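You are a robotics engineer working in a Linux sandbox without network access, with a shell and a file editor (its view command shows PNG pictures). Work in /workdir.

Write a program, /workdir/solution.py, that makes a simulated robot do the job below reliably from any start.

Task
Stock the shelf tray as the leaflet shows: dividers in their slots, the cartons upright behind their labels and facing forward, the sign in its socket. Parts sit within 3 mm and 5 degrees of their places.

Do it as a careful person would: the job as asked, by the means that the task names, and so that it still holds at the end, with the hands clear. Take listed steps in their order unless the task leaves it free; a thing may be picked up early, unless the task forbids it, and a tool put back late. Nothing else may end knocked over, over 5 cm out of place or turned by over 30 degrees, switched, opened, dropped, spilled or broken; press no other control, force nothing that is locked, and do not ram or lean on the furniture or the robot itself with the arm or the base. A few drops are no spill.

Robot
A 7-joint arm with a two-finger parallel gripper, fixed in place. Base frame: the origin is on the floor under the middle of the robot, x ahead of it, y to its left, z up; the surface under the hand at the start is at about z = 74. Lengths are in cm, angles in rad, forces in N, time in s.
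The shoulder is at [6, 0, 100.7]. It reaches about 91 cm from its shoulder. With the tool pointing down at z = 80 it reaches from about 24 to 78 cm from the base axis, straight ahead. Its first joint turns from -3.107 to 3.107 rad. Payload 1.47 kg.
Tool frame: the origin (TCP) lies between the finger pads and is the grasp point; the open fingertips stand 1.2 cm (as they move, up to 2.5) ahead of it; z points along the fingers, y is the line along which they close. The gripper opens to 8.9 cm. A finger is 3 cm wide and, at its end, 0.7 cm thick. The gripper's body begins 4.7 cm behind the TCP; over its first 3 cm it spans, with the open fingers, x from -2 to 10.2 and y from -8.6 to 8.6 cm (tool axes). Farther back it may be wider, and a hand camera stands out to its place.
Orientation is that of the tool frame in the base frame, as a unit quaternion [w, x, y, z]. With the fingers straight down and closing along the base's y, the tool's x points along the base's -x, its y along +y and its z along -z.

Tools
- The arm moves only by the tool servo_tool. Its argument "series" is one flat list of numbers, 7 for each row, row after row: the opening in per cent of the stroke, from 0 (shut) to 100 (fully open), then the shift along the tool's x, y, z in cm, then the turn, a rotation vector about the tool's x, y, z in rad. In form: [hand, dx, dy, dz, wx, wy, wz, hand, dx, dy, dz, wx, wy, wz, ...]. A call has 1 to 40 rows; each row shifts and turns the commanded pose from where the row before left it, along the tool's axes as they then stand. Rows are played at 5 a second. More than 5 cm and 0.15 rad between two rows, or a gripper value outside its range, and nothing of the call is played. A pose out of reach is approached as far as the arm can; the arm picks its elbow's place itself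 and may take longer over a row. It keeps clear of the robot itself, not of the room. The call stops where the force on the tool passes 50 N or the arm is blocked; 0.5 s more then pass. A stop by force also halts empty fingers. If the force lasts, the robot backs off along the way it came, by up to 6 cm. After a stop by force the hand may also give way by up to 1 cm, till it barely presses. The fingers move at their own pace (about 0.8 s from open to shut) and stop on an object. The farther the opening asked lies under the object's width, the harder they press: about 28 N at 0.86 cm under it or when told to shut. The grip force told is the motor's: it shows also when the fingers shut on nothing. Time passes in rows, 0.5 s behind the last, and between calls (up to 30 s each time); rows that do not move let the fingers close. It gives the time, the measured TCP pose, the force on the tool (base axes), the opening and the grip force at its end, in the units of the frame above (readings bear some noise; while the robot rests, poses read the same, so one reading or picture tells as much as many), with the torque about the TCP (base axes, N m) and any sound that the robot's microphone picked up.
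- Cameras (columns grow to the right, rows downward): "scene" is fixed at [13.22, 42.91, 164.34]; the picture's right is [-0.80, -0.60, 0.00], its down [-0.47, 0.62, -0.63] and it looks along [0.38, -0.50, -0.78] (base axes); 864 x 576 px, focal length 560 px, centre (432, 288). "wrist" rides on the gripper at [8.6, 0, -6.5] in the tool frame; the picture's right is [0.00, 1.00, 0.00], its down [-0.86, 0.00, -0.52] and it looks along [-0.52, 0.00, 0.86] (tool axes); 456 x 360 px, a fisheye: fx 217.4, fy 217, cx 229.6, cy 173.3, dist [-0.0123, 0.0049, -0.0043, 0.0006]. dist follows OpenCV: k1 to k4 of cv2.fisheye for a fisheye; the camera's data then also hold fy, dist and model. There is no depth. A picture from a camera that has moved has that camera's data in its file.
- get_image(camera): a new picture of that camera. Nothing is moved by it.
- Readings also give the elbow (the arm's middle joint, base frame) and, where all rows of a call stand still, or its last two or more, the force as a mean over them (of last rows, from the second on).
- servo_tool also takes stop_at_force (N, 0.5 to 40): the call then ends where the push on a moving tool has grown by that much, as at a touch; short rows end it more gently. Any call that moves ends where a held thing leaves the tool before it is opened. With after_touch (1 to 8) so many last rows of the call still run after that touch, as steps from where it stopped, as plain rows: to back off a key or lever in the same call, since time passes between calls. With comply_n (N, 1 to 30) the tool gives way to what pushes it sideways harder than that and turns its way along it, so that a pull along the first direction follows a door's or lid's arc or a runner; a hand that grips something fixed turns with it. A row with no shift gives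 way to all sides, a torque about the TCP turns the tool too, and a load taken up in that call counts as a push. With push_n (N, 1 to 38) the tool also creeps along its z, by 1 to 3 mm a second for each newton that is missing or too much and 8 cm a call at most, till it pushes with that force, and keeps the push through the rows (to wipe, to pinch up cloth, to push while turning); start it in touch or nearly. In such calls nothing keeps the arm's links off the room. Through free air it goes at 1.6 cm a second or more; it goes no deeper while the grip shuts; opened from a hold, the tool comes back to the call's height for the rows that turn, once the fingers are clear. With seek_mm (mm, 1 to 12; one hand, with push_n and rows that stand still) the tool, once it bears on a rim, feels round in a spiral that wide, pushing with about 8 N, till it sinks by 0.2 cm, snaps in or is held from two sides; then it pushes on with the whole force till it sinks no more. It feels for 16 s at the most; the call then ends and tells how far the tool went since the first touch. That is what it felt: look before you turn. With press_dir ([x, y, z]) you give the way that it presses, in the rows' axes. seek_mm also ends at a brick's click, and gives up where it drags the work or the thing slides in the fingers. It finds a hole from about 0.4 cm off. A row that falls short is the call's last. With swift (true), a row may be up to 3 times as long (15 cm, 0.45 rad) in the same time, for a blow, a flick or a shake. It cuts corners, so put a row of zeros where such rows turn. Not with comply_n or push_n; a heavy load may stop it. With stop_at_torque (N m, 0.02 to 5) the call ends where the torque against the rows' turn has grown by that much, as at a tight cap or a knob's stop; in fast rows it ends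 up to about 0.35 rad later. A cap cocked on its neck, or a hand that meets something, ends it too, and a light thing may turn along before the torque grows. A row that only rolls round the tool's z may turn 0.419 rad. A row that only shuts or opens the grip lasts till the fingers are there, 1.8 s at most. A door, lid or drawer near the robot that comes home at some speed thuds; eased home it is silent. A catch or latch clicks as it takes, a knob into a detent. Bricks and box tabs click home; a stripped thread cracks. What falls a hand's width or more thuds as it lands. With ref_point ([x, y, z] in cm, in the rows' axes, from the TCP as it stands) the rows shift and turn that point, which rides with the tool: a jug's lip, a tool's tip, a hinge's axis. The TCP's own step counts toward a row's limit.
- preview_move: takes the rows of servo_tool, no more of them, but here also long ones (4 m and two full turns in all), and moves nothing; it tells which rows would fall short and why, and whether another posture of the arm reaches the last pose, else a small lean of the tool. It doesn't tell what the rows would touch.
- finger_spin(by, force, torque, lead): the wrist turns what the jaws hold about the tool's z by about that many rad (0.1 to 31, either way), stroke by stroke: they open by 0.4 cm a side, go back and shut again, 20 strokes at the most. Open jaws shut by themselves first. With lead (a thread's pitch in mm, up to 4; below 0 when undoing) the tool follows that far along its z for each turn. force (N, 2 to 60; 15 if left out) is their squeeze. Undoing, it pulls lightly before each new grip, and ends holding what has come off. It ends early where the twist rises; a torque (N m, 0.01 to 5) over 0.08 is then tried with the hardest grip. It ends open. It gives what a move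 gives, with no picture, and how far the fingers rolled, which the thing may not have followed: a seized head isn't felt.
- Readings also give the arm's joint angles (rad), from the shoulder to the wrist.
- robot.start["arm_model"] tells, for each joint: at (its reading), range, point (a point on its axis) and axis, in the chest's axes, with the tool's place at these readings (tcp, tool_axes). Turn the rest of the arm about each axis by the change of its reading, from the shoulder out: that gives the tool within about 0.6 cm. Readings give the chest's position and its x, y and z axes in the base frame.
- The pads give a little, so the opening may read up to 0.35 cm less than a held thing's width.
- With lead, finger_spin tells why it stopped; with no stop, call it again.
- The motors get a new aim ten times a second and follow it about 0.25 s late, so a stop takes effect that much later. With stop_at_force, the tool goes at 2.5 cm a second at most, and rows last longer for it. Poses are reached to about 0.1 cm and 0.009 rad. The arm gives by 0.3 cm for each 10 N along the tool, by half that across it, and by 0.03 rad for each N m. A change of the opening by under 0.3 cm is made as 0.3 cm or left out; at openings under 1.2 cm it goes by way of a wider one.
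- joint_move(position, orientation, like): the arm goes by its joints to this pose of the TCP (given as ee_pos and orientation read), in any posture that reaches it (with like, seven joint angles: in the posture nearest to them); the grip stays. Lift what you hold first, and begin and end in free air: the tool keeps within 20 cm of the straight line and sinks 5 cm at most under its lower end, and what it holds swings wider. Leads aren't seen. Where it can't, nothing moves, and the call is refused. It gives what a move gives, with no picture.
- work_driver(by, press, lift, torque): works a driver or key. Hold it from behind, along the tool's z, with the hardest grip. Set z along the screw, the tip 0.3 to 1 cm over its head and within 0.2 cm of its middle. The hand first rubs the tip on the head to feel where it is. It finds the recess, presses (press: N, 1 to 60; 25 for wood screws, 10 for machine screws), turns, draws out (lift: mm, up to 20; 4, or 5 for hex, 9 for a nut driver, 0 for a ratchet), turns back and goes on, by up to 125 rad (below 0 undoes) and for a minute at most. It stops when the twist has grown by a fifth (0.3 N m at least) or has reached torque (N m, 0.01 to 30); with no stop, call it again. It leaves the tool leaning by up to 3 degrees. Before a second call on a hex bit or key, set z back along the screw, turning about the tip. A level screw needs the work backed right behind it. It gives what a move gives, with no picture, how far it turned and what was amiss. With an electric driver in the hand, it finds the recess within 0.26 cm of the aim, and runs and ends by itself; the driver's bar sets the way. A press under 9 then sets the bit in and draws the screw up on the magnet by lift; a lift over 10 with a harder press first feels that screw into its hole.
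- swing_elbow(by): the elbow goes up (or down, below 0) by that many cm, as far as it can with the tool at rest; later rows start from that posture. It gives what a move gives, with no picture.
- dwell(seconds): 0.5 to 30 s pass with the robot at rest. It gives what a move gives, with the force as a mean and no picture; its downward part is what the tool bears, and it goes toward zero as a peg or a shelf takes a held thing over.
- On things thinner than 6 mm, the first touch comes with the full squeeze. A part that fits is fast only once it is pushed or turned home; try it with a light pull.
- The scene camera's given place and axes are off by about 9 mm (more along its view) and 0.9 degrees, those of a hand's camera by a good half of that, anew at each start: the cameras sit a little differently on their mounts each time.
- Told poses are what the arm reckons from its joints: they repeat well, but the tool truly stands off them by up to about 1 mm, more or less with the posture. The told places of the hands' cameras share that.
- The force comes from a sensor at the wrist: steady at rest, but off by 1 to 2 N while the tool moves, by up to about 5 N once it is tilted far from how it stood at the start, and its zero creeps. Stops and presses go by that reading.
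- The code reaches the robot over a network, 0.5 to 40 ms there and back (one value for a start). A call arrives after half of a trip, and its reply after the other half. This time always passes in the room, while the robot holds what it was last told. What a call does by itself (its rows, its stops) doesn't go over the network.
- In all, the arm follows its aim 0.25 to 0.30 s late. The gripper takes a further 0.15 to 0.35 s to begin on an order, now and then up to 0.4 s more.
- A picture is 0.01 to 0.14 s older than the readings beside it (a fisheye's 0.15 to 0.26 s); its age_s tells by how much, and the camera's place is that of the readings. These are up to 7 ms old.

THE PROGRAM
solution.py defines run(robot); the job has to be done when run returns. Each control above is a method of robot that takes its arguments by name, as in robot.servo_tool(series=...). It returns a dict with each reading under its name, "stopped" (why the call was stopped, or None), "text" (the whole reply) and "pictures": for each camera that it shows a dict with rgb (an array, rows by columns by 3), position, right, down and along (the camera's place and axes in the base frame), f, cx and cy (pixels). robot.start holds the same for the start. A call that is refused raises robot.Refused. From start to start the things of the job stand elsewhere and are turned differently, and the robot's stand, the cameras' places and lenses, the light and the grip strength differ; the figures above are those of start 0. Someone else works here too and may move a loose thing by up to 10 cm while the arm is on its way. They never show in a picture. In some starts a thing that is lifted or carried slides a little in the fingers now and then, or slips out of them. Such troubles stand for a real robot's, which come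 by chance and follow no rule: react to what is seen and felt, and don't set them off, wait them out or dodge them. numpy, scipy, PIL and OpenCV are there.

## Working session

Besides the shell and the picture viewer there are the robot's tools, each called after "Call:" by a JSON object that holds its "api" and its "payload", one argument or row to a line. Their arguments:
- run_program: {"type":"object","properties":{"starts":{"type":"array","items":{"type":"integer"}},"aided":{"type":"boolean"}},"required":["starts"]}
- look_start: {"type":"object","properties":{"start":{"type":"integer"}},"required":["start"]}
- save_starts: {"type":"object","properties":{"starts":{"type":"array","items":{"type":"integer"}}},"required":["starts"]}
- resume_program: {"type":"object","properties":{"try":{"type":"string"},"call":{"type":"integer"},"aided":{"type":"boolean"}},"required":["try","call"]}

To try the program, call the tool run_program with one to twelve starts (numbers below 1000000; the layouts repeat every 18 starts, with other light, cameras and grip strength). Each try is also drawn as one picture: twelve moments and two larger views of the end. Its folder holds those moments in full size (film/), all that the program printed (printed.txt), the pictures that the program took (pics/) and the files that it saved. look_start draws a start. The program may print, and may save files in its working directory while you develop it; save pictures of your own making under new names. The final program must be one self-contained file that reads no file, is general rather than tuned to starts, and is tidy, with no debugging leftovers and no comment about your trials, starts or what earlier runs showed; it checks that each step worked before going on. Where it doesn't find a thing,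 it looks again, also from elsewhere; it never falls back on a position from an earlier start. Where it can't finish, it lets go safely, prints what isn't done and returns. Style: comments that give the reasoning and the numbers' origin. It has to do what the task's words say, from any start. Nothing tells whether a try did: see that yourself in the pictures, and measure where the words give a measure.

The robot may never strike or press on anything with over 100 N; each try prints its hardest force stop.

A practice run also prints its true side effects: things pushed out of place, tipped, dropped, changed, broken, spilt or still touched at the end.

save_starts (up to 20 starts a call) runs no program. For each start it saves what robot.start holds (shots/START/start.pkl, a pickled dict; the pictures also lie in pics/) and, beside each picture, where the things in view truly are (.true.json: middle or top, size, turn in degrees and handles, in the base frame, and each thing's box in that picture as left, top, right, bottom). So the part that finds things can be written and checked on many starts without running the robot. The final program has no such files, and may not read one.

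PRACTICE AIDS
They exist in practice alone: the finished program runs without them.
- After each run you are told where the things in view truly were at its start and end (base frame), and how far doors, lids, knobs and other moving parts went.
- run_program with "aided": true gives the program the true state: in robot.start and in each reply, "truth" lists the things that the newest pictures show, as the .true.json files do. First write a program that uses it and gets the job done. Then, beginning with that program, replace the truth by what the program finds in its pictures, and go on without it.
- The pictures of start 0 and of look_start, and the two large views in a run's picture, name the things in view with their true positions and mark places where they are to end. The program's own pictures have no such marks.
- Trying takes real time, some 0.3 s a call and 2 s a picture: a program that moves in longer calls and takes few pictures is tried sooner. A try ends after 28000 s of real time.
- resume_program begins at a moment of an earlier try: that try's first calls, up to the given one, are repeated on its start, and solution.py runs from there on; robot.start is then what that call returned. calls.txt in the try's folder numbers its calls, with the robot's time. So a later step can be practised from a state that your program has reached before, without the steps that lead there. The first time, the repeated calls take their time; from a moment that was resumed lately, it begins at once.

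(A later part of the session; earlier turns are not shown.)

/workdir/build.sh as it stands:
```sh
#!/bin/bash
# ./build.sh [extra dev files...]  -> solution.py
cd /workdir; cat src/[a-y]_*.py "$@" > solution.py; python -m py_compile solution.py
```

Call:
{"api": "run_program", "payload": {
  "starts": [300,301,302,303,304,305,306,307,308,309]
}}

```text
start 300: the program ran to its end; ended at 1494 s after 780 calls; force stops 0; side effects: none; picture: runs/032_start300/film.png
truly, at the start (base frame, cm): shelf divider middle [37.8, 25.5, 77.0], turned -101.0 degrees; shelf divider middle [38.5, 31.1, 77.0], turned -91.0 degrees; shelf divider middle [38.5, 35.7, 77.0], turned -90.0 degrees; shelf divider middle [38.8, -16.2, 77.0], turned -103.0 degrees; shelf divider middle [38.6, -21.7, 77.0], turned -89.0 degrees; multivitamin carton middle [59.9, -17.8, 79.5], turned 88.0 degrees; multivitamin carton middle [51.2, 31.6, 79.5], turned -86.0 degrees; multivitamin carton middle [70.9, 44.7, 79.5], turned -57.0 degrees; ascorbic acid carton middle [58.7, 44.6, 79.7], turned -54.0 degrees; ascorbic acid carton middle [59.2, -29.0, 79.7], turned -6.0 degrees; ascorbic acid carton middle [51.7, -14.7, 79.7], turned -110.0 degrees; cough syrup carton middle [44.1, 40.9, 79.3], turned 12.0 degrees; cough syrup carton middle [70.5, -30.3, 79.3], turned -108.0 degrees; cough syrup carton middle [48.6, -39.2, 79.3], turned 8.0 degrees; allergy syrup carton middle [67.5, 34.5, 79.3], turned -116.0 degrees; allergy syrup carton middle [49.5, -30.5, 79.3], turned -97.0 degrees
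truly, at the end (base frame, cm): shelf divider middle [51.1, 17.8, 77.6], turned -90.0 degrees; shelf divider middle [51.1, 11.4, 77.6], turned 90.0 degrees; shelf divider middle [51.0, 5.0, 77.6], turned 90.0 degrees; shelf divider middle [51.1, -1.4, 77.6], turned 90.0 degrees; shelf divider middle [51.1, -7.8, 77.6], turned 90.0 degrees; multivitamin carton middle [45.9, 14.6, 80.1], turned -91.0 degrees; multivitamin carton middle [56.0, 14.6, 80.1], turned -90.0 degrees; multivitamin carton middle [51.0, 14.6, 80.1], turned -90.0 degrees; ascorbic acid carton middle [51.1, 8.1, 80.3], turned -90.0 degrees; ascorbic acid carton middle [56.0, 8.1, 80.3], turned -90.0 degrees; ascorbic acid carton middle [46.1, 8.1, 80.3], turned -90.0 degrees; cough syrup carton middle [46.1, 1.7, 79.9], turned -90.0 degrees; cough syrup carton middle [51.1, 1.8, 79.9], turned -90.0 degrees; cough syrup carton middle [56.0, 1.8, 79.9], turned -90.0 degrees; allergy syrup carton middle [51.0, -4.6, 79.9], turned -90.0 degrees; allergy syrup carton middle [56.0, -4.7, 79.9], turned -90.0 degrees
the arm stopped: stopped in row 10: the held thing left the tool; the commanded pose is now the measured one
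the arm stopped: stopped in row 6: the held thing left the tool; the commanded pose is now the measured one
the arm stopped: stopped in row 15: the held thing left the tool; the commanded pose is now the measured one
the arm stopped: stopped in row 5: the held thing left the tool; the commanded pose is now the measured one
the arm stopped: stopped in row 19: the held thing left the tool; the commanded pose is now the measured one

start 301: the program ran to its end; ended at 1013 s after 501 calls; force stops 0; side effects: none; picture: runs/032_start301/film.png
truly, at the start (base frame, cm): shelf divider middle [39.2, 18.9, 77.0], turned -78.0 degrees; shelf divider middle [36.3, 25.5, 77.0], turned -94.0 degrees; shelf divider middle [36.9, 32.0, 77.0], turned -80.0 degrees; shelf divider middle [42.3, -18.0, 77.0], turned -91.0 degrees; shelf divider middle [35.7, -25.9, 77.0], turned -73.0 degrees; multivitamin carton middle [59.4, -21.0, 79.5], turned 109.0 degrees; multivitamin carton middle [53.0, 21.7, 79.5], turned -86.0 degrees; multivitamin carton middle [72.4, 37.5, 79.5], turned -7.0 degrees; ascorbic acid carton middle [48.6, 39.2, 79.7], turned -51.0 degrees; ascorbic acid carton middle [67.5, -31.5, 79.7], turned -9.0 degrees; ascorbic acid carton middle [51.7, -23.8, 79.7], turned -100.0 degrees; cough syrup carton middle [51.6, 29.2, 79.3], turned -5.0 degrees; cough syrup carton middle [66.5, -41.0, 79.3], turned -74.0 degrees; cough syrup carton middle [51.7, -41.7, 79.3], turned -161.0 degrees; allergy syrup carton middle [57.2, 36.8, 79.3], turned -135.0 degrees; allergy syrup carton middle [53.5, -33.7, 79.3], turned -112.0 degrees
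truly, at the end (base frame, cm): shelf divider middle [51.0, 0.0, 77.6], turned -90.0 degrees; shelf divider middle [51.1, 12.8, 77.6], turned -90.0 degrees; shelf divider middle [51.0, 6.4, 77.6], turned -90.0 degrees; shelf divider middle [51.1, -6.4, 77.6], turned 90.0 degrees; shelf divider middle [51.0, -12.8, 77.6], turned 90.0 degrees; multivitamin carton middle [56.1, 9.5, 80.1], turned -90.0 degrees; multivitamin carton middle [46.0, 9.5, 80.1], turned -90.0 degrees; multivitamin carton middle [51.0, 9.5, 80.1], turned -90.0 degrees; ascorbic acid carton middle [46.0, 3.1, 80.3], turned -90.0 degrees; ascorbic acid carton middle [51.1, 3.1, 80.3], turned -90.0 degrees; ascorbic acid carton middle [56.1, 3.2, 80.3], turned -90.0 degrees; cough syrup carton middle [46.1, -3.3, 79.9], turned -90.0 degrees; cough syrup carton middle [50.9, -3.3, 79.9], turned -90.0 degrees; cough syrup carton middle [55.9, -3.3, 79.9], turned -90.0 degrees; allergy syrup carton middle [51.0, -9.7, 79.9], turned -90.0 degrees; allergy syrup carton middle [46.1, -9.6, 79.9], turned -90.0 degrees

start 302: the program ran to its end; ended at 1271 s after 643 calls; force stops 0; side effects: none; picture: runs/032_start302/film.png
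truly, at the start (base frame, cm): shelf divider middle [40.4, 7.7, 77.0], turned -89.0 degrees; shelf divider middle [36.9, 12.6, 77.0], turned -94.0 degrees; shelf divider middle [38.7, 25.6, 77.0], turned -110.0 degrees; shelf divider middle [36.4, -28.8, 77.0], turned -82.0 degrees; shelf divider middle [36.5, -33.9, 77.0], turned -97.0 degrees; multivitamin carton middle [60.1, -29.4, 79.5], turned 106.0 degrees; multivitamin carton middle [53.1, 9.9, 79.5], turned -81.0 degrees; multivitamin carton middle [73.6, 27.1, 79.5], turned -76.0 degrees; ascorbic acid carton middle [38.1, 33.6, 79.7], turned -43.0 degrees; ascorbic acid carton middle [69.8, -39.8, 79.7], turned 27.0 degrees; ascorbic acid carton middle [52.5, -31.5, 79.7], turned -86.0 degrees; cough syrup carton middle [52.8, 21.3, 79.3], turned 23.0 degrees; cough syrup carton middle [68.7, -49.8, 79.3], turned -101.0 degrees; cough syrup carton middle [54.2, -50.2, 79.3], turned 160.0 degrees; allergy syrup carton middle [67.0, 14.5, 79.3], turned -96.0 degrees; allergy syrup carton middle [46.0, -42.1, 79.3], turned -121.0 degrees
truly, at the end (base frame, cm): shelf divider middle [51.1, 2.8, 77.6], turned -90.0 degrees; shelf divider middle [51.0, -16.4, 77.6], turned -90.0 degrees; shelf divider middle [51.0, -22.8, 77.6], turned 90.0 degrees; shelf divider middle [50.9, -10.1, 77.6], turned -90.0 degrees; shelf divider middle [51.0, -3.6, 77.6], turned -90.0 degrees; multivitamin carton middle [46.0, -0.4, 80.1], turned -90.0 degrees; multivitamin carton middle [56.0, -0.5, 80.1], turned -90.0 degrees; multivitamin carton middle [51.0, -0.4, 80.1], turned -90.0 degrees; ascorbic acid carton middle [56.0, -6.8, 80.3], turned -90.0 degrees; ascorbic acid carton middle [51.0, -6.9, 80.3], turned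 -90.0 degrees; ascorbic acid carton middle [46.1, -6.9, 80.3], turned -90.0 degrees; cough syrup carton middle [56.0, -13.2, 79.9], turned -90.0 degrees; cough syrup carton middle [51.0, -13.2, 79.9], turned -90.0 degrees; cough syrup carton middle [46.1, -13.2, 79.9], turned -90.0 degrees; allergy syrup carton middle [50.9, -19.7, 79.9], turned -90.0 degrees; allergy syrup carton middle [56.0, -19.6, 79.9], turned -90.0 degrees
the arm stopped: stopped in row 16: the held thing left the tool; the commanded pose is now the measured one
the arm stopped: stopped in row 9: the held thing left the tool; the commanded pose is now the measured one

start 303: the program ran to its end; ended at 1440 s after 762 calls; force stops 0; side effects: none; picture: runs/032_start303/film.png
truly, at the start (base frame, cm): shelf divider middle [36.5, 14.0, 77.0], turned -77.0 degrees; shelf divider middle [40.8, 21.8, 77.0], turned -93.0 degrees; shelf divider middle [38.1, 30.2, 77.0], turned -97.0 degrees; shelf divider middle [35.9, -26.3, 77.0], turned -91.0 degrees; shelf divider middle [35.5, -33.1, 77.0], turned -85.0 degrees; multivitamin carton middle [59.9, -27.3, 79.5], turned 75.0 degrees; multivitamin carton middle [52.8, 14.4, 79.5], turned -85.0 degrees; multivitamin carton middle [67.4, 37.1, 79.5], turned -60.0 degrees; ascorbic acid carton middle [52.7, 34.3, 79.7], turned -41.0 degrees; ascorbic acid carton middle [67.9, -33.9, 79.7], turned -25.0 degrees; ascorbic acid carton middle [51.3, -26.0, 79.7], turned -90.0 degrees; cough syrup carton middle [53.2, 24.2, 79.3], turned 6.0 degrees; cough syrup carton middle [68.4, -44.8, 79.3], turned -82.0 degrees; cough syrup carton middle [60.1, -43.8, 79.3], turned -162.0 degrees; allergy syrup carton middle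 [66.4, 25.2, 79.3], turned -116.0 degrees; allergy syrup carton middle [49.7, -37.6, 79.3], turned -103.0 degrees
truly, at the end (base frame, cm): shelf divider middle [51.0, -11.4, 77.6], turned -90.0 degrees; shelf divider middle [50.9, -17.8, 77.6], turned 90.0 degrees; shelf divider middle [51.1, -5.0, 77.6], turned -90.0 degrees; shelf divider middle [51.0, 1.4, 77.6], turned -90.0 degrees; shelf divider middle [51.1, 7.8, 77.6], turned -90.0 degrees; multivitamin carton middle [50.9, 4.5, 80.1], turned -90.0 degrees; multivitamin carton middle [56.0, 4.6, 80.1], turned -90.0 degrees; multivitamin carton middle [45.9, 4.6, 80.1], turned -90.0 degrees; ascorbic acid carton middle [56.0, -1.8, 80.3], turned -90.0 degrees; ascorbic acid carton middle [50.9, -1.8, 80.3], turned -90.0 degrees; ascorbic acid carton middle [46.0, -1.8, 80.3], turned -90.0 degrees; cough syrup carton middle [55.9, -8.2, 79.9], turned -90.0 degrees; cough syrup carton middle [51.0, -8.3, 79.9], turned -90.0 degrees; cough syrup carton middle [46.1, -8.1, 79.9], turned -90.0 degrees; allergy syrup carton middle [50.9, -14.5, 79.9], turned -90.0 degrees; allergy syrup carton middle [56.0, -14.6, 79.9], turned -90.0 degrees
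the arm stopped: stopped in row 7: the held thing left the tool; the commanded pose is now the measured one
a planned move could not be made
the arm stopped: stopped in row 21: the held thing left the tool; the commanded pose is now the measured one
the arm stopped: stopped in row 8: the held thing left the tool; the commanded pose is now the measured one

start 304: the program ran to its end; ended at 1099 s after 555 calls; force stops 0; side effects: none; picture: runs/032_start304/film.png
truly, at the start (base frame, cm): shelf divider middle [36.3, 17.0, 77.0], turned -92.0 degrees; shelf divider middle [37.8, 21.4, 77.0], turned -87.0 degrees; shelf divider middle [35.1, 26.3, 77.0], turned -80.0 degrees; shelf divider middle [36.6, -23.3, 77.0], turned -95.0 degrees; shelf divider middle [38.1, -29.3, 77.0], turned -80.0 degrees; multivitamin carton middle [63.3, -28.8, 79.5], turned 104.0 degrees; multivitamin carton middle [50.7, 17.6, 79.5], turned -92.0 degrees; multivitamin carton middle [63.1, 40.2, 79.5], turned 71.0 degrees; ascorbic acid carton middle [45.1, 36.0, 79.7], turned 83.0 degrees; ascorbic acid carton middle [64.0, -35.6, 79.7], turned -3.0 degrees; ascorbic acid carton middle [54.3, -29.1, 79.7], turned -129.0 degrees; cough syrup carton middle [53.2, 27.2, 79.3], turned -4.0 degrees; cough syrup carton middle [61.5, -44.9, 79.3], turned -129.0 degrees; cough syrup carton middle [50.6, -49.4, 79.3], turned 172.0 degrees; allergy syrup carton middle [60.6, 27.1, 79.3], turned -101.0 degrees; allergy syrup carton middle [45.8, -40.6, 79.3], turned -109.0 degrees
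truly, at the end (base frame, cm): shelf divider middle [51.1, -17.8, 77.6], turned -90.0 degrees; shelf divider middle [51.0, -11.4, 77.6], turned 90.0 degrees; shelf divider middle [51.0, -5.0, 77.6], turned -90.0 degrees; shelf divider middle [51.0, 7.7, 77.6], turned -90.0 degrees; shelf divider middle [51.0, 1.4, 77.6], turned -90.0 degrees; multivitamin carton middle [51.0, 4.6, 80.1], turned -90.0 degrees; multivitamin carton middle [56.0, 4.6, 80.1], turned -90.0 degrees; multivitamin carton middle [45.9, 4.6, 80.1], turned -90.0 degrees; ascorbic acid carton middle [56.0, -1.8, 80.3], turned -90.0 degrees; ascorbic acid carton middle [51.0, -1.9, 80.3], turned -90.0 degrees; ascorbic acid carton middle [46.0, -1.8, 80.3], turned -90.0 degrees; cough syrup carton middle [55.9, -8.2, 79.9], turned -90.0 degrees; cough syrup carton middle [51.0, -8.3, 79.9], turned -90.0 degrees; cough syrup carton middle [46.0, -8.2, 79.9], turned -90.0 degrees; allergy syrup carton middle [56.0, -14.6, 79.9], turned -90.0 degrees; allergy syrup carton middle [51.0, -14.7, 79.9], turned -90.0 degrees
the arm stopped: stopped in row 7: the held thing left the tool; the commanded pose is now the measured one

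start 305: the program ran to its end; ended at 1352 s after 680 calls; force stops 0; side effects: none; picture: runs/032_start305/film.png
truly, at the start (base frame, cm): shelf divider middle [44.3, 12.7, 77.0], turned -91.0 degrees; shelf divider middle [40.8, 20.6, 77.0], turned -102.0 degrees; shelf divider middle [42.4, 26.3, 77.0], turned -86.0 degrees; shelf divider middle [45.1, -25.4, 77.0], turned -104.0 degrees; shelf divider middle [53.3, -31.4, 77.0], turned -90.0 degrees; multivitamin carton middle [68.1, -28.7, 79.5], turned 102.0 degrees; multivitamin carton middle [57.1, 16.7, 79.5], turned -90.0 degrees; multivitamin carton middle [64.4, 33.6, 79.5], turned 165.0 degrees; ascorbic acid carton middle [48.3, 32.2, 79.7], turned -156.0 degrees; ascorbic acid carton middle [65.5, -40.7, 79.7], turned 11.0 degrees; ascorbic acid carton middle [58.6, -26.0, 79.7], turned -100.0 degrees; cough syrup carton middle [57.3, 25.7, 79.3], turned -4.0 degrees; cough syrup carton middle [67.0, -47.9, 79.3], turned -105.0 degrees; cough syrup carton middle [56.7, -49.7, 79.3], turned -178.0 degrees; allergy syrup carton middle [73.1, 19.4, 79.3], turned -106.0 degrees; allergy syrup carton middle [55.4, -40.5, 79.3], turned -118.0 degrees
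truly, at the end (base frame, cm): shelf divider middle [56.1, -11.4, 77.6], turned 90.0 degrees; shelf divider middle [56.1, 7.8, 77.6], turned -90.0 degrees; shelf divider middle [56.1, 1.3, 77.6], turned -90.0 degrees; shelf divider middle [56.1, -5.0, 77.6], turned 90.0 degrees; shelf divider middle [56.1, -17.8, 77.6], turned -90.0 degrees; multivitamin carton middle [56.0, 4.6, 80.1], turned -90.0 degrees; multivitamin carton middle [61.0, 4.6, 80.1], turned -90.0 degrees; multivitamin carton middle [51.0, 4.5, 80.1], turned -90.0 degrees; ascorbic acid carton middle [51.1, -1.8, 80.3], turned -90.0 degrees; ascorbic acid carton middle [56.0, -1.8, 80.3], turned -90.0 degrees; ascorbic acid carton middle [61.0, -1.8, 80.3], turned -90.0 degrees; cough syrup carton middle [61.0, -8.3, 79.9], turned -90.0 degrees; cough syrup carton middle [56.1, -8.2, 79.9], turned -91.0 degrees; cough syrup carton middle [51.2, -8.2, 79.9], turned -90.0 degrees; allergy syrup carton middle [51.1, -14.7, 79.9], turned -90.0 degrees; allergy syrup carton middle [61.0, -14.7, 79.9], turned -90.0 degrees
the arm stopped: stopped in row 7: the held thing left the tool; the commanded pose is now the measured one
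the arm stopped: stopped in row 6: the held thing left the tool; the commanded pose is now the measured one
the arm stopped: stopped in row 8: the held thing left the tool; the commanded pose is now the measured one

start 306: the program ran to its end; ended at 1279 s after 636 calls; force stops 0; side effects: none; picture: runs/032_start306/film.png
truly, at the start (base frame, cm): shelf divider middle [40.4, 10.6, 77.0], turned -100.0 degrees; shelf divider middle [45.4, 17.0, 77.0], turned -94.0 degrees; shelf divider middle [42.7, 24.5, 77.0], turned -83.0 degrees; shelf divider middle [40.0, -32.7, 77.0], turned -89.0 degrees; shelf divider middle [43.5, -36.1, 77.0], turned -91.0 degrees; multivitamin carton middle [68.1, -32.7, 79.5], turned 103.0 degrees; multivitamin carton middle [57.5, 11.7, 79.5], turned -87.0 degrees; multivitamin carton middle [66.6, 28.6, 79.5], turned -169.0 degrees; ascorbic acid carton middle [56.6, 35.5, 79.7], turned -47.0 degrees; ascorbic acid carton middle [68.0, -42.1, 79.7], turned -25.0 degrees; ascorbic acid carton middle [57.7, -30.6, 79.7], turned -106.0 degrees; cough syrup carton middle [56.3, 22.6, 79.3], turned 5.0 degrees; cough syrup carton middle [64.6, -49.6, 79.3], turned -95.0 degrees; cough syrup carton middle [52.1, -49.1, 79.3], turned 164.0 degrees; allergy syrup carton middle [73.4, 22.4, 79.3], turned -89.0 degrees; allergy syrup carton middle [50.9, -41.0, 79.3], turned -170.0 degrees
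truly, at the end (base frame, cm): shelf divider middle [56.1, 2.8, 77.6], turned -90.0 degrees; shelf divider middle [56.1, -10.0, 77.6], turned 90.0 degrees; shelf divider middle [56.1, -3.6, 77.6], turned 90.0 degrees; shelf divider middle [56.0, -22.8, 77.6], turned -90.0 degrees; shelf divider middle [56.0, -16.4, 77.6], turned 90.0 degrees; multivitamin carton middle [56.0, -0.4, 80.1], turned -90.0 degrees; multivitamin carton middle [61.0, -0.4, 80.1], turned -90.0 degrees; multivitamin carton middle [51.0, -0.4, 80.1], turned -90.0 degrees; ascorbic acid carton middle [61.0, -6.8, 80.3], turned -90.0 degrees; ascorbic acid carton middle [56.1, -6.8, 80.3], turned -90.0 degrees; ascorbic acid carton middle [51.0, -6.8, 80.3], turned -90.0 degrees; cough syrup carton middle [61.0, -13.2, 79.9], turned -90.0 degrees; cough syrup carton middle [56.1, -13.2, 79.9], turned -90.0 degrees; cough syrup carton middle [51.1, -13.3, 79.9], turned -90.0 degrees; allergy syrup carton middle [56.1, -19.6, 79.9], turned -90.0 degrees; allergy syrup carton middle [51.1, -19.5, 79.9], turned -90.0 degrees
the arm stopped: stopped in row 15: the held thing left the tool; the commanded pose is now the measured one
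the arm stopped: stopped in row 7: the held thing left the tool; the commanded pose is now the measured one

start 307: the program ran to its end; ended at 3913 s after 1656 calls; force stops 0; side effects: none; picture: runs/032_start307/film.png
truly, at the start (base frame, cm): shelf divider middle [35.6, 31.9, 77.0], turned -82.0 degrees; shelf divider middle [38.5, 36.1, 77.0], turned -91.0 degrees; shelf divider middle [37.1, 43.5, 77.0], turned -102.0 degrees; shelf divider middle [36.9, -9.9, 77.0], turned -99.0 degrees; shelf divider middle [35.5, -17.5, 77.0], turned -79.0 degrees; multivitamin carton middle [60.4, -12.4, 79.5], turned 47.0 degrees; multivitamin carton middle [51.0, 29.3, 79.5], turned -81.0 degrees; multivitamin carton middle [72.0, 43.4, 79.5], turned -95.0 degrees; ascorbic acid carton middle [53.2, 50.2, 79.7], turned -59.0 degrees; ascorbic acid carton middle [60.5, -22.4, 79.7], turned 9.0 degrees; ascorbic acid carton middle [51.4, -11.5, 79.7], turned -102.0 degrees; cough syrup carton middle [51.7, 40.4, 79.3], turned 17.0 degrees; cough syrup carton middle [69.6, -25.8, 79.3], turned -82.0 degrees; cough syrup carton middle [60.4, -34.1, 79.3], turned -162.0 degrees; allergy syrup carton middle [67.0, 36.0, 79.3], turned -116.0 degrees; allergy syrup carton middle [51.8, -23.6, 79.3], turned 7.0 degrees
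truly, at the end (base frame, cm): shelf divider middle [51.1, -2.8, 77.6], turned -90.0 degrees; shelf divider middle [44.7, 31.0, 74.9], turned -90.0 degrees; shelf divider middle [51.1, 10.0, 77.6], turned -90.0 degrees; shelf divider middle [51.1, 16.4, 77.6], turned -90.0 degrees; shelf divider middle [51.0, 3.6, 77.6], turned 90.0 degrees; multivitamin carton middle [46.0, 19.6, 80.1], turned -90.0 degrees; multivitamin carton middle [56.0, 19.6, 80.1], turned -90.0 degrees; multivitamin carton middle [51.0, 19.7, 80.1], turned -90.0 degrees; ascorbic acid carton middle [51.1, 13.1, 80.3], turned -90.0 degrees; ascorbic acid carton middle [56.0, 13.2, 80.3], turned -90.0 degrees; ascorbic acid carton middle [46.0, 13.2, 80.3], turned -90.0 degrees; cough syrup carton middle [55.9, 6.8, 79.9], turned -90.0 degrees; cough syrup carton middle [50.9, 6.8, 79.9], turned -90.0 degrees; cough syrup carton middle [46.0, 6.8, 79.9], turned -90.0 degrees; allergy syrup carton middle [51.1, 0.4, 79.9], turned -90.0 degrees; allergy syrup carton middle [46.0, 0.5, 79.9], turned -90.0 degrees
the arm stopped: stopped in row 32: the held thing left the tool; the commanded pose is now the measured one
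the divider is not between the fingers
no way was found to place the divider
one divider was not found
no way was found to place the divider
one divider was not found
one divider was not found
no way was found to place the divider
the arm stopped: stopped in row 5: the held thing left the tool; the commanded pose is now the measured one
the arm stopped: stopped in row 7: the held thing left the tool; the commanded pose is now the measured one
the arm stopped: stopped in row 10: the held thing left the tool; the commanded pose is now the measured one

start 308: the program ran to its end; ended at 1000 s after 482 calls; force stops 0; side effects: none; picture: runs/032_start308/film.png
truly, at the start (base frame, cm): shelf divider middle [41.6, 27.4, 77.0], turned -90.0 degrees; shelf divider middle [48.6, 30.8, 77.0], turned -89.0 degrees; shelf divider middle [41.6, 23.1, 77.0], turned -81.0 degrees; shelf divider middle [45.8, -17.0, 77.0], turned -94.0 degrees; shelf divider middle [52.6, -22.1, 77.0], turned -96.0 degrees; multivitamin carton middle [68.1, -19.0, 79.5], turned 79.0 degrees; multivitamin carton middle [55.9, 23.9, 79.5], turned -82.0 degrees; multivitamin carton middle [76.8, 42.5, 79.5], turned -75.0 degrees; ascorbic acid carton middle [52.2, 49.1, 79.7], turned -50.0 degrees; ascorbic acid carton middle [68.9, -27.6, 79.7], turned -18.0 degrees; ascorbic acid carton middle [59.5, -16.3, 79.7], turned -101.0 degrees; cough syrup carton middle [56.9, 38.3, 79.3], turned 7.0 degrees; cough syrup carton middle [68.3, -38.8, 79.3], turned -122.0 degrees; cough syrup carton middle [54.3, -38.1, 79.3], turned -164.0 degrees; allergy syrup carton middle [69.1, 39.9, 79.3], turned -124.0 degrees; allergy syrup carton middle [54.5, -28.6, 79.3],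 turned -98.0 degrees
truly, at the end (base frame, cm): shelf divider middle [56.1, -7.8, 77.6], turned -90.0 degrees; shelf divider middle [56.1, -1.4, 77.6], turned -90.0 degrees; shelf divider middle [56.1, 5.0, 77.6], turned -90.0 degrees; shelf divider middle [56.0, 11.4, 77.6], turned -90.0 degrees; shelf divider middle [56.0, 17.8, 77.6], turned 90.0 degrees; multivitamin carton middle [51.0, 14.6, 80.1], turned -90.0 degrees; multivitamin carton middle [61.0, 14.5, 80.1], turned -90.0 degrees; multivitamin carton middle [56.1, 14.6, 80.1], turned -90.0 degrees; ascorbic acid carton middle [61.1, 8.2, 80.3], turned -90.0 degrees; ascorbic acid carton middle [56.0, 8.1, 80.3], turned -90.0 degrees; ascorbic acid carton middle [51.0, 8.2, 80.3], turned -90.0 degrees; cough syrup carton middle [51.0, 1.8, 79.9], turned -90.0 degrees; cough syrup carton middle [56.0, 1.8, 79.9], turned -90.0 degrees; cough syrup carton middle [60.9, 1.8, 79.9], turned -90.0 degrees; allergy syrup carton middle [56.0, -4.6, 79.9], turned -90.0 degrees; allergy syrup carton middle [51.0, -4.6, 79.9], turned -90.0 degrees

start 309: the program ran to its end; ended at 1124 s after 553 calls; force stops 0; side effects: none; picture: runs/032_start309/film.png
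truly, at the start (base frame, cm): shelf divider middle [41.3, 31.2, 77.0], turned -102.0 degrees; shelf divider middle [39.6, 36.6, 77.0], turned -90.0 degrees; shelf divider middle [37.3, 40.9, 77.0], turned -89.0 degrees; shelf divider middle [39.4, -11.7, 77.0], turned -97.0 degrees; shelf divider middle [38.8, -16.0, 77.0], turned -90.0 degrees; multivitamin carton middle [60.9, -10.4, 79.5], turned 95.0 degrees; multivitamin carton middle [53.6, 29.5, 79.5], turned -80.0 degrees; multivitamin carton middle [66.3, 50.5, 79.5], turned -112.0 degrees; ascorbic acid carton middle [44.9, 46.5, 79.7], turned -93.0 degrees; ascorbic acid carton middle [60.4, -26.8, 79.7], turned 178.0 degrees; ascorbic acid carton middle [53.6, -11.4, 79.7], turned 82.0 degrees; cough syrup carton middle [52.7, 41.6, 79.3], turned 1.0 degrees; cough syrup carton middle [68.8, -29.5, 79.3], turned -143.0 degrees; cough syrup carton middle [45.6, -29.1, 79.3], turned 171.0 degrees; allergy syrup carton middle [67.5, 41.7, 79.3], turned -73.0 degrees; allergy syrup carton middle [52.4, -21.2, 79.3], turned -100.0 degrees
truly, at the end (base frame, cm): shelf divider middle [51.0, 16.4, 77.6], turned 90.0 degrees; shelf divider middle [51.0, 10.0, 77.6], turned 90.0 degrees; shelf divider middle [51.0, 3.6, 77.6], turned -90.0 degrees; shelf divider middle [51.0, -2.8, 77.6], turned -90.0 degrees; shelf divider middle [50.9, 22.8, 77.6], turned 90.0 degrees; multivitamin carton middle [45.8, 19.6, 80.1], turned -90.0 degrees; multivitamin carton middle [55.9, 19.5, 80.1], turned -90.0 degrees; multivitamin carton middle [51.2, 19.5, 80.1], turned -90.0 degrees; ascorbic acid carton middle [55.9, 13.3, 80.3], turned -90.0 degrees; ascorbic acid carton middle [46.0, 13.4, 80.3], turned -90.0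 degrees; ascorbic acid carton middle [51.1, 13.2, 80.3], turned -90.0 degrees; cough syrup carton middle [56.0, 6.8, 79.9], turned -89.0 degrees; cough syrup carton middle [50.9, 6.8, 79.9], turned -90.0 degrees; cough syrup carton middle [46.1, 6.9, 79.9], turned -90.0 degrees; allergy syrup carton middle [51.1, 0.4, 79.9], turned -90.0 degrees; allergy syrup carton middle [56.0, 0.5, 79.9], turned -90.0 degrees
the arm stopped: stopped in row 7: the held thing left the tool; the commanded pose is now the measured one
```

View /workdir/runs/032_start307/film.png

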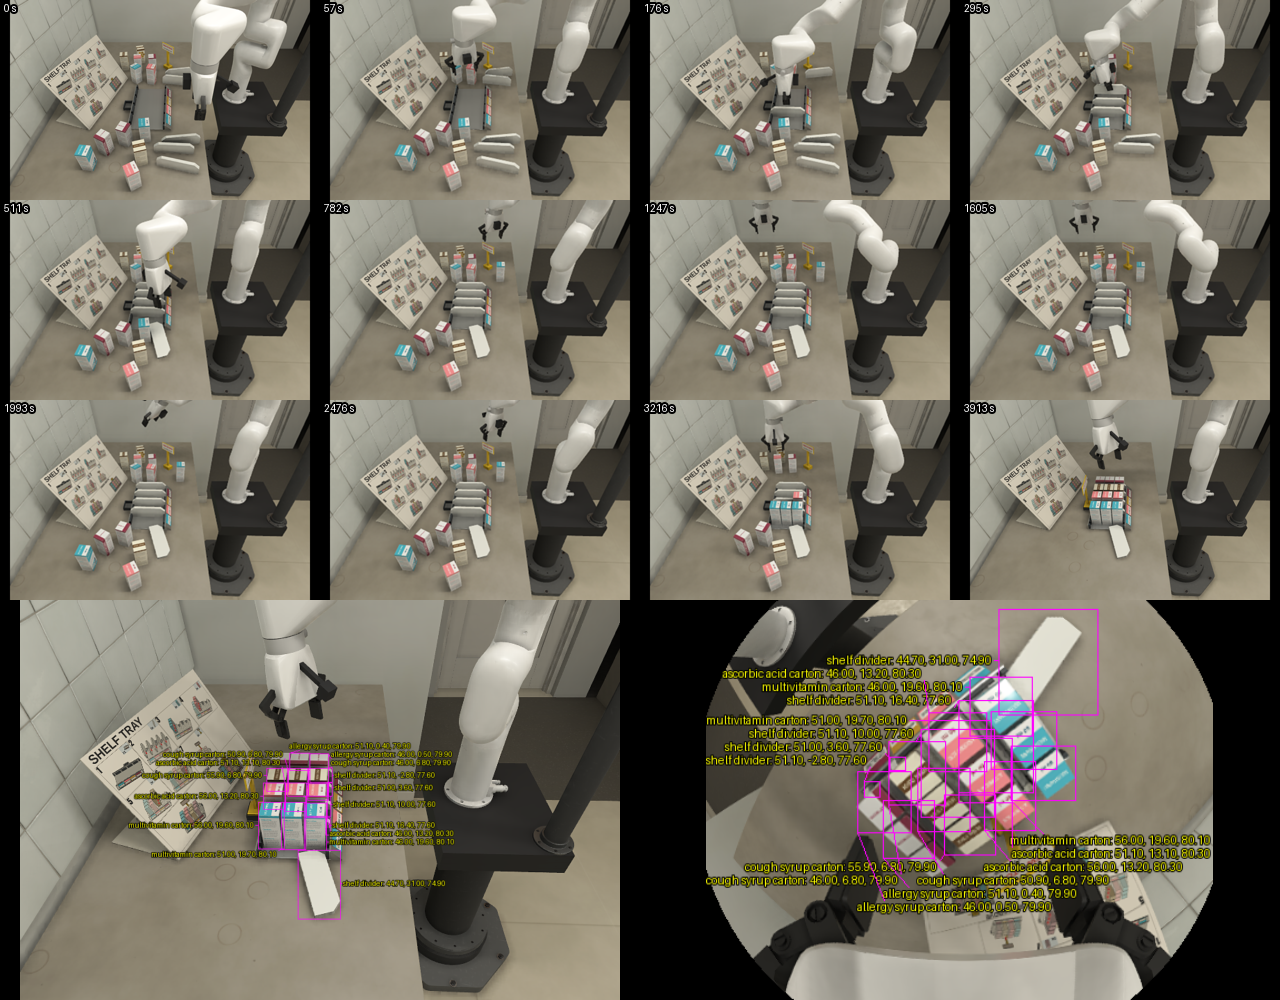

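```bash
cd /workdir; cat runs/032_start307/printed.txt | tail -4; ./build.sh dev/debug.py
```

```text
no way was found to place the divider
the arm stopped: stopped in row 5: the held thing left the tool; the commanded pose is now the measured one
the arm stopped: stopped in row 7: the held thing left the tool; the commanded pose is now the measured one
the arm stopped: stopped in row 10: the held thing left the tool; the commanded pose is now the measured one
```

```bash
cd /workdir && ls && wc -l src/*.py && ls runs 2>/dev/null | tail -20
```

```text
__pycache__
build.sh
dev
lg.sh
pics
runs
shots
solution.py
src
src_v011
start0
sum.sh
truth_all.txt
  184 src/a_geometry.py
  278 src/b_models.py
  373 src/c_vision.py
  220 src/d_arm.py
  228 src/e_scene.py
  194 src/f_plan.py
  244 src/g_job.py
 1721 total
024_start142
024_start143
024_start144
025_start137
026_start130
027_start143
028_start143
029_start130
030_start137
031_start130
032_start300
032_start301
032_start302
032_start303
032_start304
032_start305
032_start306
032_start307
032_start308
032_start309
```

```bash
cd /workdir && cat src/e_scene.py
```

```text
# ------------------------------------------------------------------- scene

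GROUND = box(10, 120, -90, 90, TABLE - 5, TABLE)
ALL_ROUND = np.array([-140, -70, 0, 70, 140]) * DEG


class Scene:
    """What stands where, kept up to date with the hand camera."""

    def __init__(self, arm):
        self.arm, self.mount = arm, np.zeros(6)
        self.tray, self.leaflet, self.parts = None, None, []
        self.surveys, self.calibrated = 0, False
        self.last_seen = []  # spots where parts went missing
        self.feet = []       # spots where things have stood on the table

    def boxes(self, *but):
        return boxes_of([self.tray, self.leaflet, *self.parts], *but)

    def missing(self):
        return [kind for kind in PARTS if sum(t.kind is kind for t in self.parts) < kind.count]

    def lose(self, thing):
        self.parts.remove(thing)
        self.last_seen.append(thing.xy)

    def in_tray(self, xy):
        x, y, _ = apply(inv(self.tray.T), (*xy, TABLE))
        return bool((abs(x) < 8.3 and abs(y) < 14.6) or np.hypot(x - SOCKET, y) < 1)

    def look(self):
        picture = self.arm.picture()
        return View(picture, self.arm.tool, self.arm.opening, self.mount)

    def tour(self, poses):
        """Pictures from those of the poses that the open hand can get to."""
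        views, obstacles = [], self.boxes()
        for T in poses:
            roomy = gap(carry_boxes(T, hand_boxes(Arm.STROKE)), obstacles) >= 3
            if roomy and self.arm.posture(T, obstacles) is not None:
                self.arm.travel(T, obstacles)
                if self.arm.asked < Arm.STROKE:
                    self.arm.grip(Arm.STROKE)
                views.append(self.look())
        return views

    def overview(self):
        """Two arcs of views that cover the arm's reach; each time from new places."""
        self.surveys += 1
        shift, (x, y, _) = 11 * np.sin(2.4 * (self.surveys - 1)), self.arm.joints.points[0]
        poses = []
        for reach, tilt, azimuths in ((56, 35, (-44, -22, 0, 22, 44)), (42, 8, (48, 24, 0, -24, -48))):
            for azimuth in np.add(azimuths, shift) * DEG:
                poses.append(hand_pose(x + reach * np.cos(azimuth), y + reach * np.sin(azimuth),
                                       HIGH, azimuth, tilt * DEG))
        return self.tour(poses)

    def round_about(self, xy, yaws=ALL_ROUND, height=22, tilt=10 * DEG):
        """Pictures of a spot of the table from these sides. At 22 the hand clears every part."""
        poses = []
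        for yaw in yaws:
            T = hand_pose(0, 0, TABLE + height, yaw, tilt)
            eye, along = apply(T, CAMERA), T[:3, :3] @ SIGHT
            T[:2, 3] = xy - (eye + along * (TABLE + 4 - eye[2]) / along[2])[:2]
            poses.append(T)
        return self.tour(poses)

    def survey(self):
        """Look the table over: find the tray and the leaflet, and account for every part."""
        wide = self.overview()
        if not (self.tray and self.follow_tray(wide, 0.4)):
            self.find_tray(wide)
        leaflet, share = find_leaflet(self.tray, wide)
        if share > 0.5:
            self.leaflet = leaflet
        elif not self.leaflet:
            raise Trouble("the leaflet was not found")
        close = self.round_about(self.tray.xy)
        views, of_tray = wide + close, near_views(self.tray, wide, 7) + close
        if self.calibrated:
            self.follow_tray(close, 0.1)
        else:
            self.seat_camera(self.tray, of_tray, views)
        for thing in list(self.parts):
            # A divider can't stray in its slot, and cartons would hide it there.
            if not (thing.kind is DIVIDER and thing.home is not None) and not self.confirm(thing, views):
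                self.lose(thing)
        self.search(views)
        if not self.calibrated and not self.missing():  # only now is it safe to fly low
            low = self.round_about(self.tray.xy, -ALL_ROUND, 11)
            self.calibrated = self.seat_camera(self.tray, of_tray + low, views)
            for thing in self.parts:
                self.confirm(thing, views)
        points = corners(self.boxes(self.leaflet)).reshape(-1, 3)
        self.feet += list(points[points[:, 2] < TABLE + 0.1, :2])
        for carton in [t for t in self.parts if not t.faced]:
            self.find_front(carton)

    def move_tray(self, T):
        for thing in self.parts:
            if self.in_tray(thing.xy):
                thing.T = T @ inv(self.tray.T) @ thing.T
        self.tray.T = T

    def follow_tray(self, views, noise):
        """Refit the tray, which is loose; a change within the fit's noise is not taken over."""
        tray = Thing(TRAY, self.tray.T)
        found = settle(tray, views, self.boxes(self.tray), 5) > 0.5
        shift, turn = apart(tray.T, self.tray.T)
        if found and shift + 10 * turn > noise:
            self.move_tray(tray.T)
        return found

    def seat_camera(self, tray, views, all_views):
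        tray = Thing(TRAY, tray.T)
        mount, share = calibrate(tray, views, self.boxes(self.tray), self.mount)
        if share > 0.6:
            self.tray, self.mount = self.tray or tray, mount
            self.move_tray(tray.T)
        for view in all_views + views:
            view.remount(self.mount)
        return share > 0.6

    def find_tray(self, views):
        self.calibrated = False
        for tray in candidates(TRAY, views, 4):
            near = near_views(tray, views, 7)
            if near and self.seat_camera(tray, near, views):
                return
        raise Trouble("the tray was not found")

    def read_print(self, thing, views):
        """How well a carton's print agrees; where it clearly shows the front, that is taken over."""
        if thing.kind not in CARTONS:
            return 1.0
        T, agreement, lead = orient(thing, near_views(thing, views, 6), self.boxes(thing))
        if lead > 3 or not thing.faced:  # the smallest mark, the honeycomb, gives 3 in one good view
            thing.T, thing.faced = T, lead > 3
        return agreement

    def confirm(self, thing, views):
        """Is it still about there? If so, its pose is brought up to date."""
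        before, faced = thing.T, thing.faced
        if settle(thing, views, self.boxes(thing)) > 0.5:
            shift, turn = apart(before, thing.T)
            if thing.kind in CARTONS and (shift > 1 or turn > 10 * DEG):
                thing.faced = False  # once moved, it may have been turned by any angle
            if self.read_print(thing, views) > 0.3:
                return True
        thing.T, thing.faced = before, faced
        return False

    def admit(self, found, views):
        """Add the best of these (share of edges, thing) to the parts; gives whether there were any."""
        count = len(self.parts)
        rated = [(share * self.read_print(thing, views), thing) for share, thing in found if share > 0.55]
        for rating, thing in sorted(rated, key=lambda r: -r[0]):
            # It must rest on something, and not inside it; an end may dip over the table's edge.
            clear, afloat = gap(thing.boxes, self.boxes()), lowest(thing.boxes) - TABLE
            rests = clear > -0.35 and -2 < min(clear, afloat) < 0.35
            if rating > 0.42 and rests and thing.kind in self.missing():
                self.parts.append(thing)
        return len(self.parts) > count

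    def search(self, views):
        """Seek the parts that are not accounted for: first upright, then any way up."""
        while self.missing() and self.search_upright(views):
            pass  # each find explains what hid another
        spots = self.last_seen[::-1] + [np.array([x, y]) for x in (42, 68) for y in (0, -32, 32)]
        for xy in spots:
            if self.missing():
                views += self.round_about(xy, ALL_ROUND + 15 * DEG * np.sin(self.surveys))
                self.search_upright(views)
            while self.missing() and self.search_fallen(views, xy):
                pass
        if not self.missing():
            self.last_seen = []

    def search_upright(self, views):
        found = []
        for kind in self.missing():
            placed = [Thing(kind, self.tray.T @ P) for P in places(kind)]
            for thing in placed + candidates(kind, views, kind.count + 3):
                thing.T[2, 3] = TABLE + FLOOR * self.in_tray(thing.xy)
                if gap(thing.boxes, self.boxes()) > -1:
                    found.append((settle(thing, views, self.boxes()), thing))
        return self.admit(found, views)

    def search_fallen(self, views, xy):
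        things, found = [self.tray, self.leaflet, *self.parts], []
        for line in stray_lines(views, things, xy)[:8]:
            near = views_of(np.linspace(*line, 5), views, 6)
            others = boxes_of(t for t in things if np.linalg.norm(t.xy - line[0][:2]) < 35)
            for kind in self.missing() if len(near) > 2 else []:
                for start in hang(kind, line, near, others):
                    T, share = fit_edges(kind, anyhow(kind, start), 6, near, others)
                    found.append((share, Thing(kind, laid(kind, T))))
        return self.admit(found, views)

    def find_front(self, carton):
        """The cough carton's lid looks alike both ways round, so its sides must be seen."""
        views = []
        for yaw in heading(carton.T) + np.array([0, 180, 40, 220, -40, 140]) * DEG:
            if not carton.faced:
                views += self.round_about(carton.xy, [yaw], tilt=0)
                self.read_print(carton, views)

    def check_round(self, view, xy, but):
        """Make sure that the loose parts in plain sight near a spot have not been moved."""
        for thing in self.parts:
            near = thing is not but and thing.home is None and np.linalg.norm(thing.xy - xy) < 15
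            if near and self.has_moved(thing, view, 60, 0.4):
                self.lose(thing)
                raise Trouble(f"one {thing.kind.name} is not where it was")

    def has_moved(self, thing, view, enough, least):
        """Judged only with `enough` edge points in sight, of which at `least` this share must be found.

        One view leaves the distance vague, so a shift counts only if it fits clearly better.
        """
        others = self.boxes(thing)
        if len(view.edges_of(thing.kind, thing.T, others)[0]) < enough:
            return False
        _, here = fit_edges(thing.kind, on_table(thing), 3, [view], others, (1.5,))
        T, share = fit_edges(thing.kind, on_table(thing), 3, [view], others)
        return max(here, share) < least or (apart(T, thing.T)[0] > 0.6 and share > here + 0.15)
```

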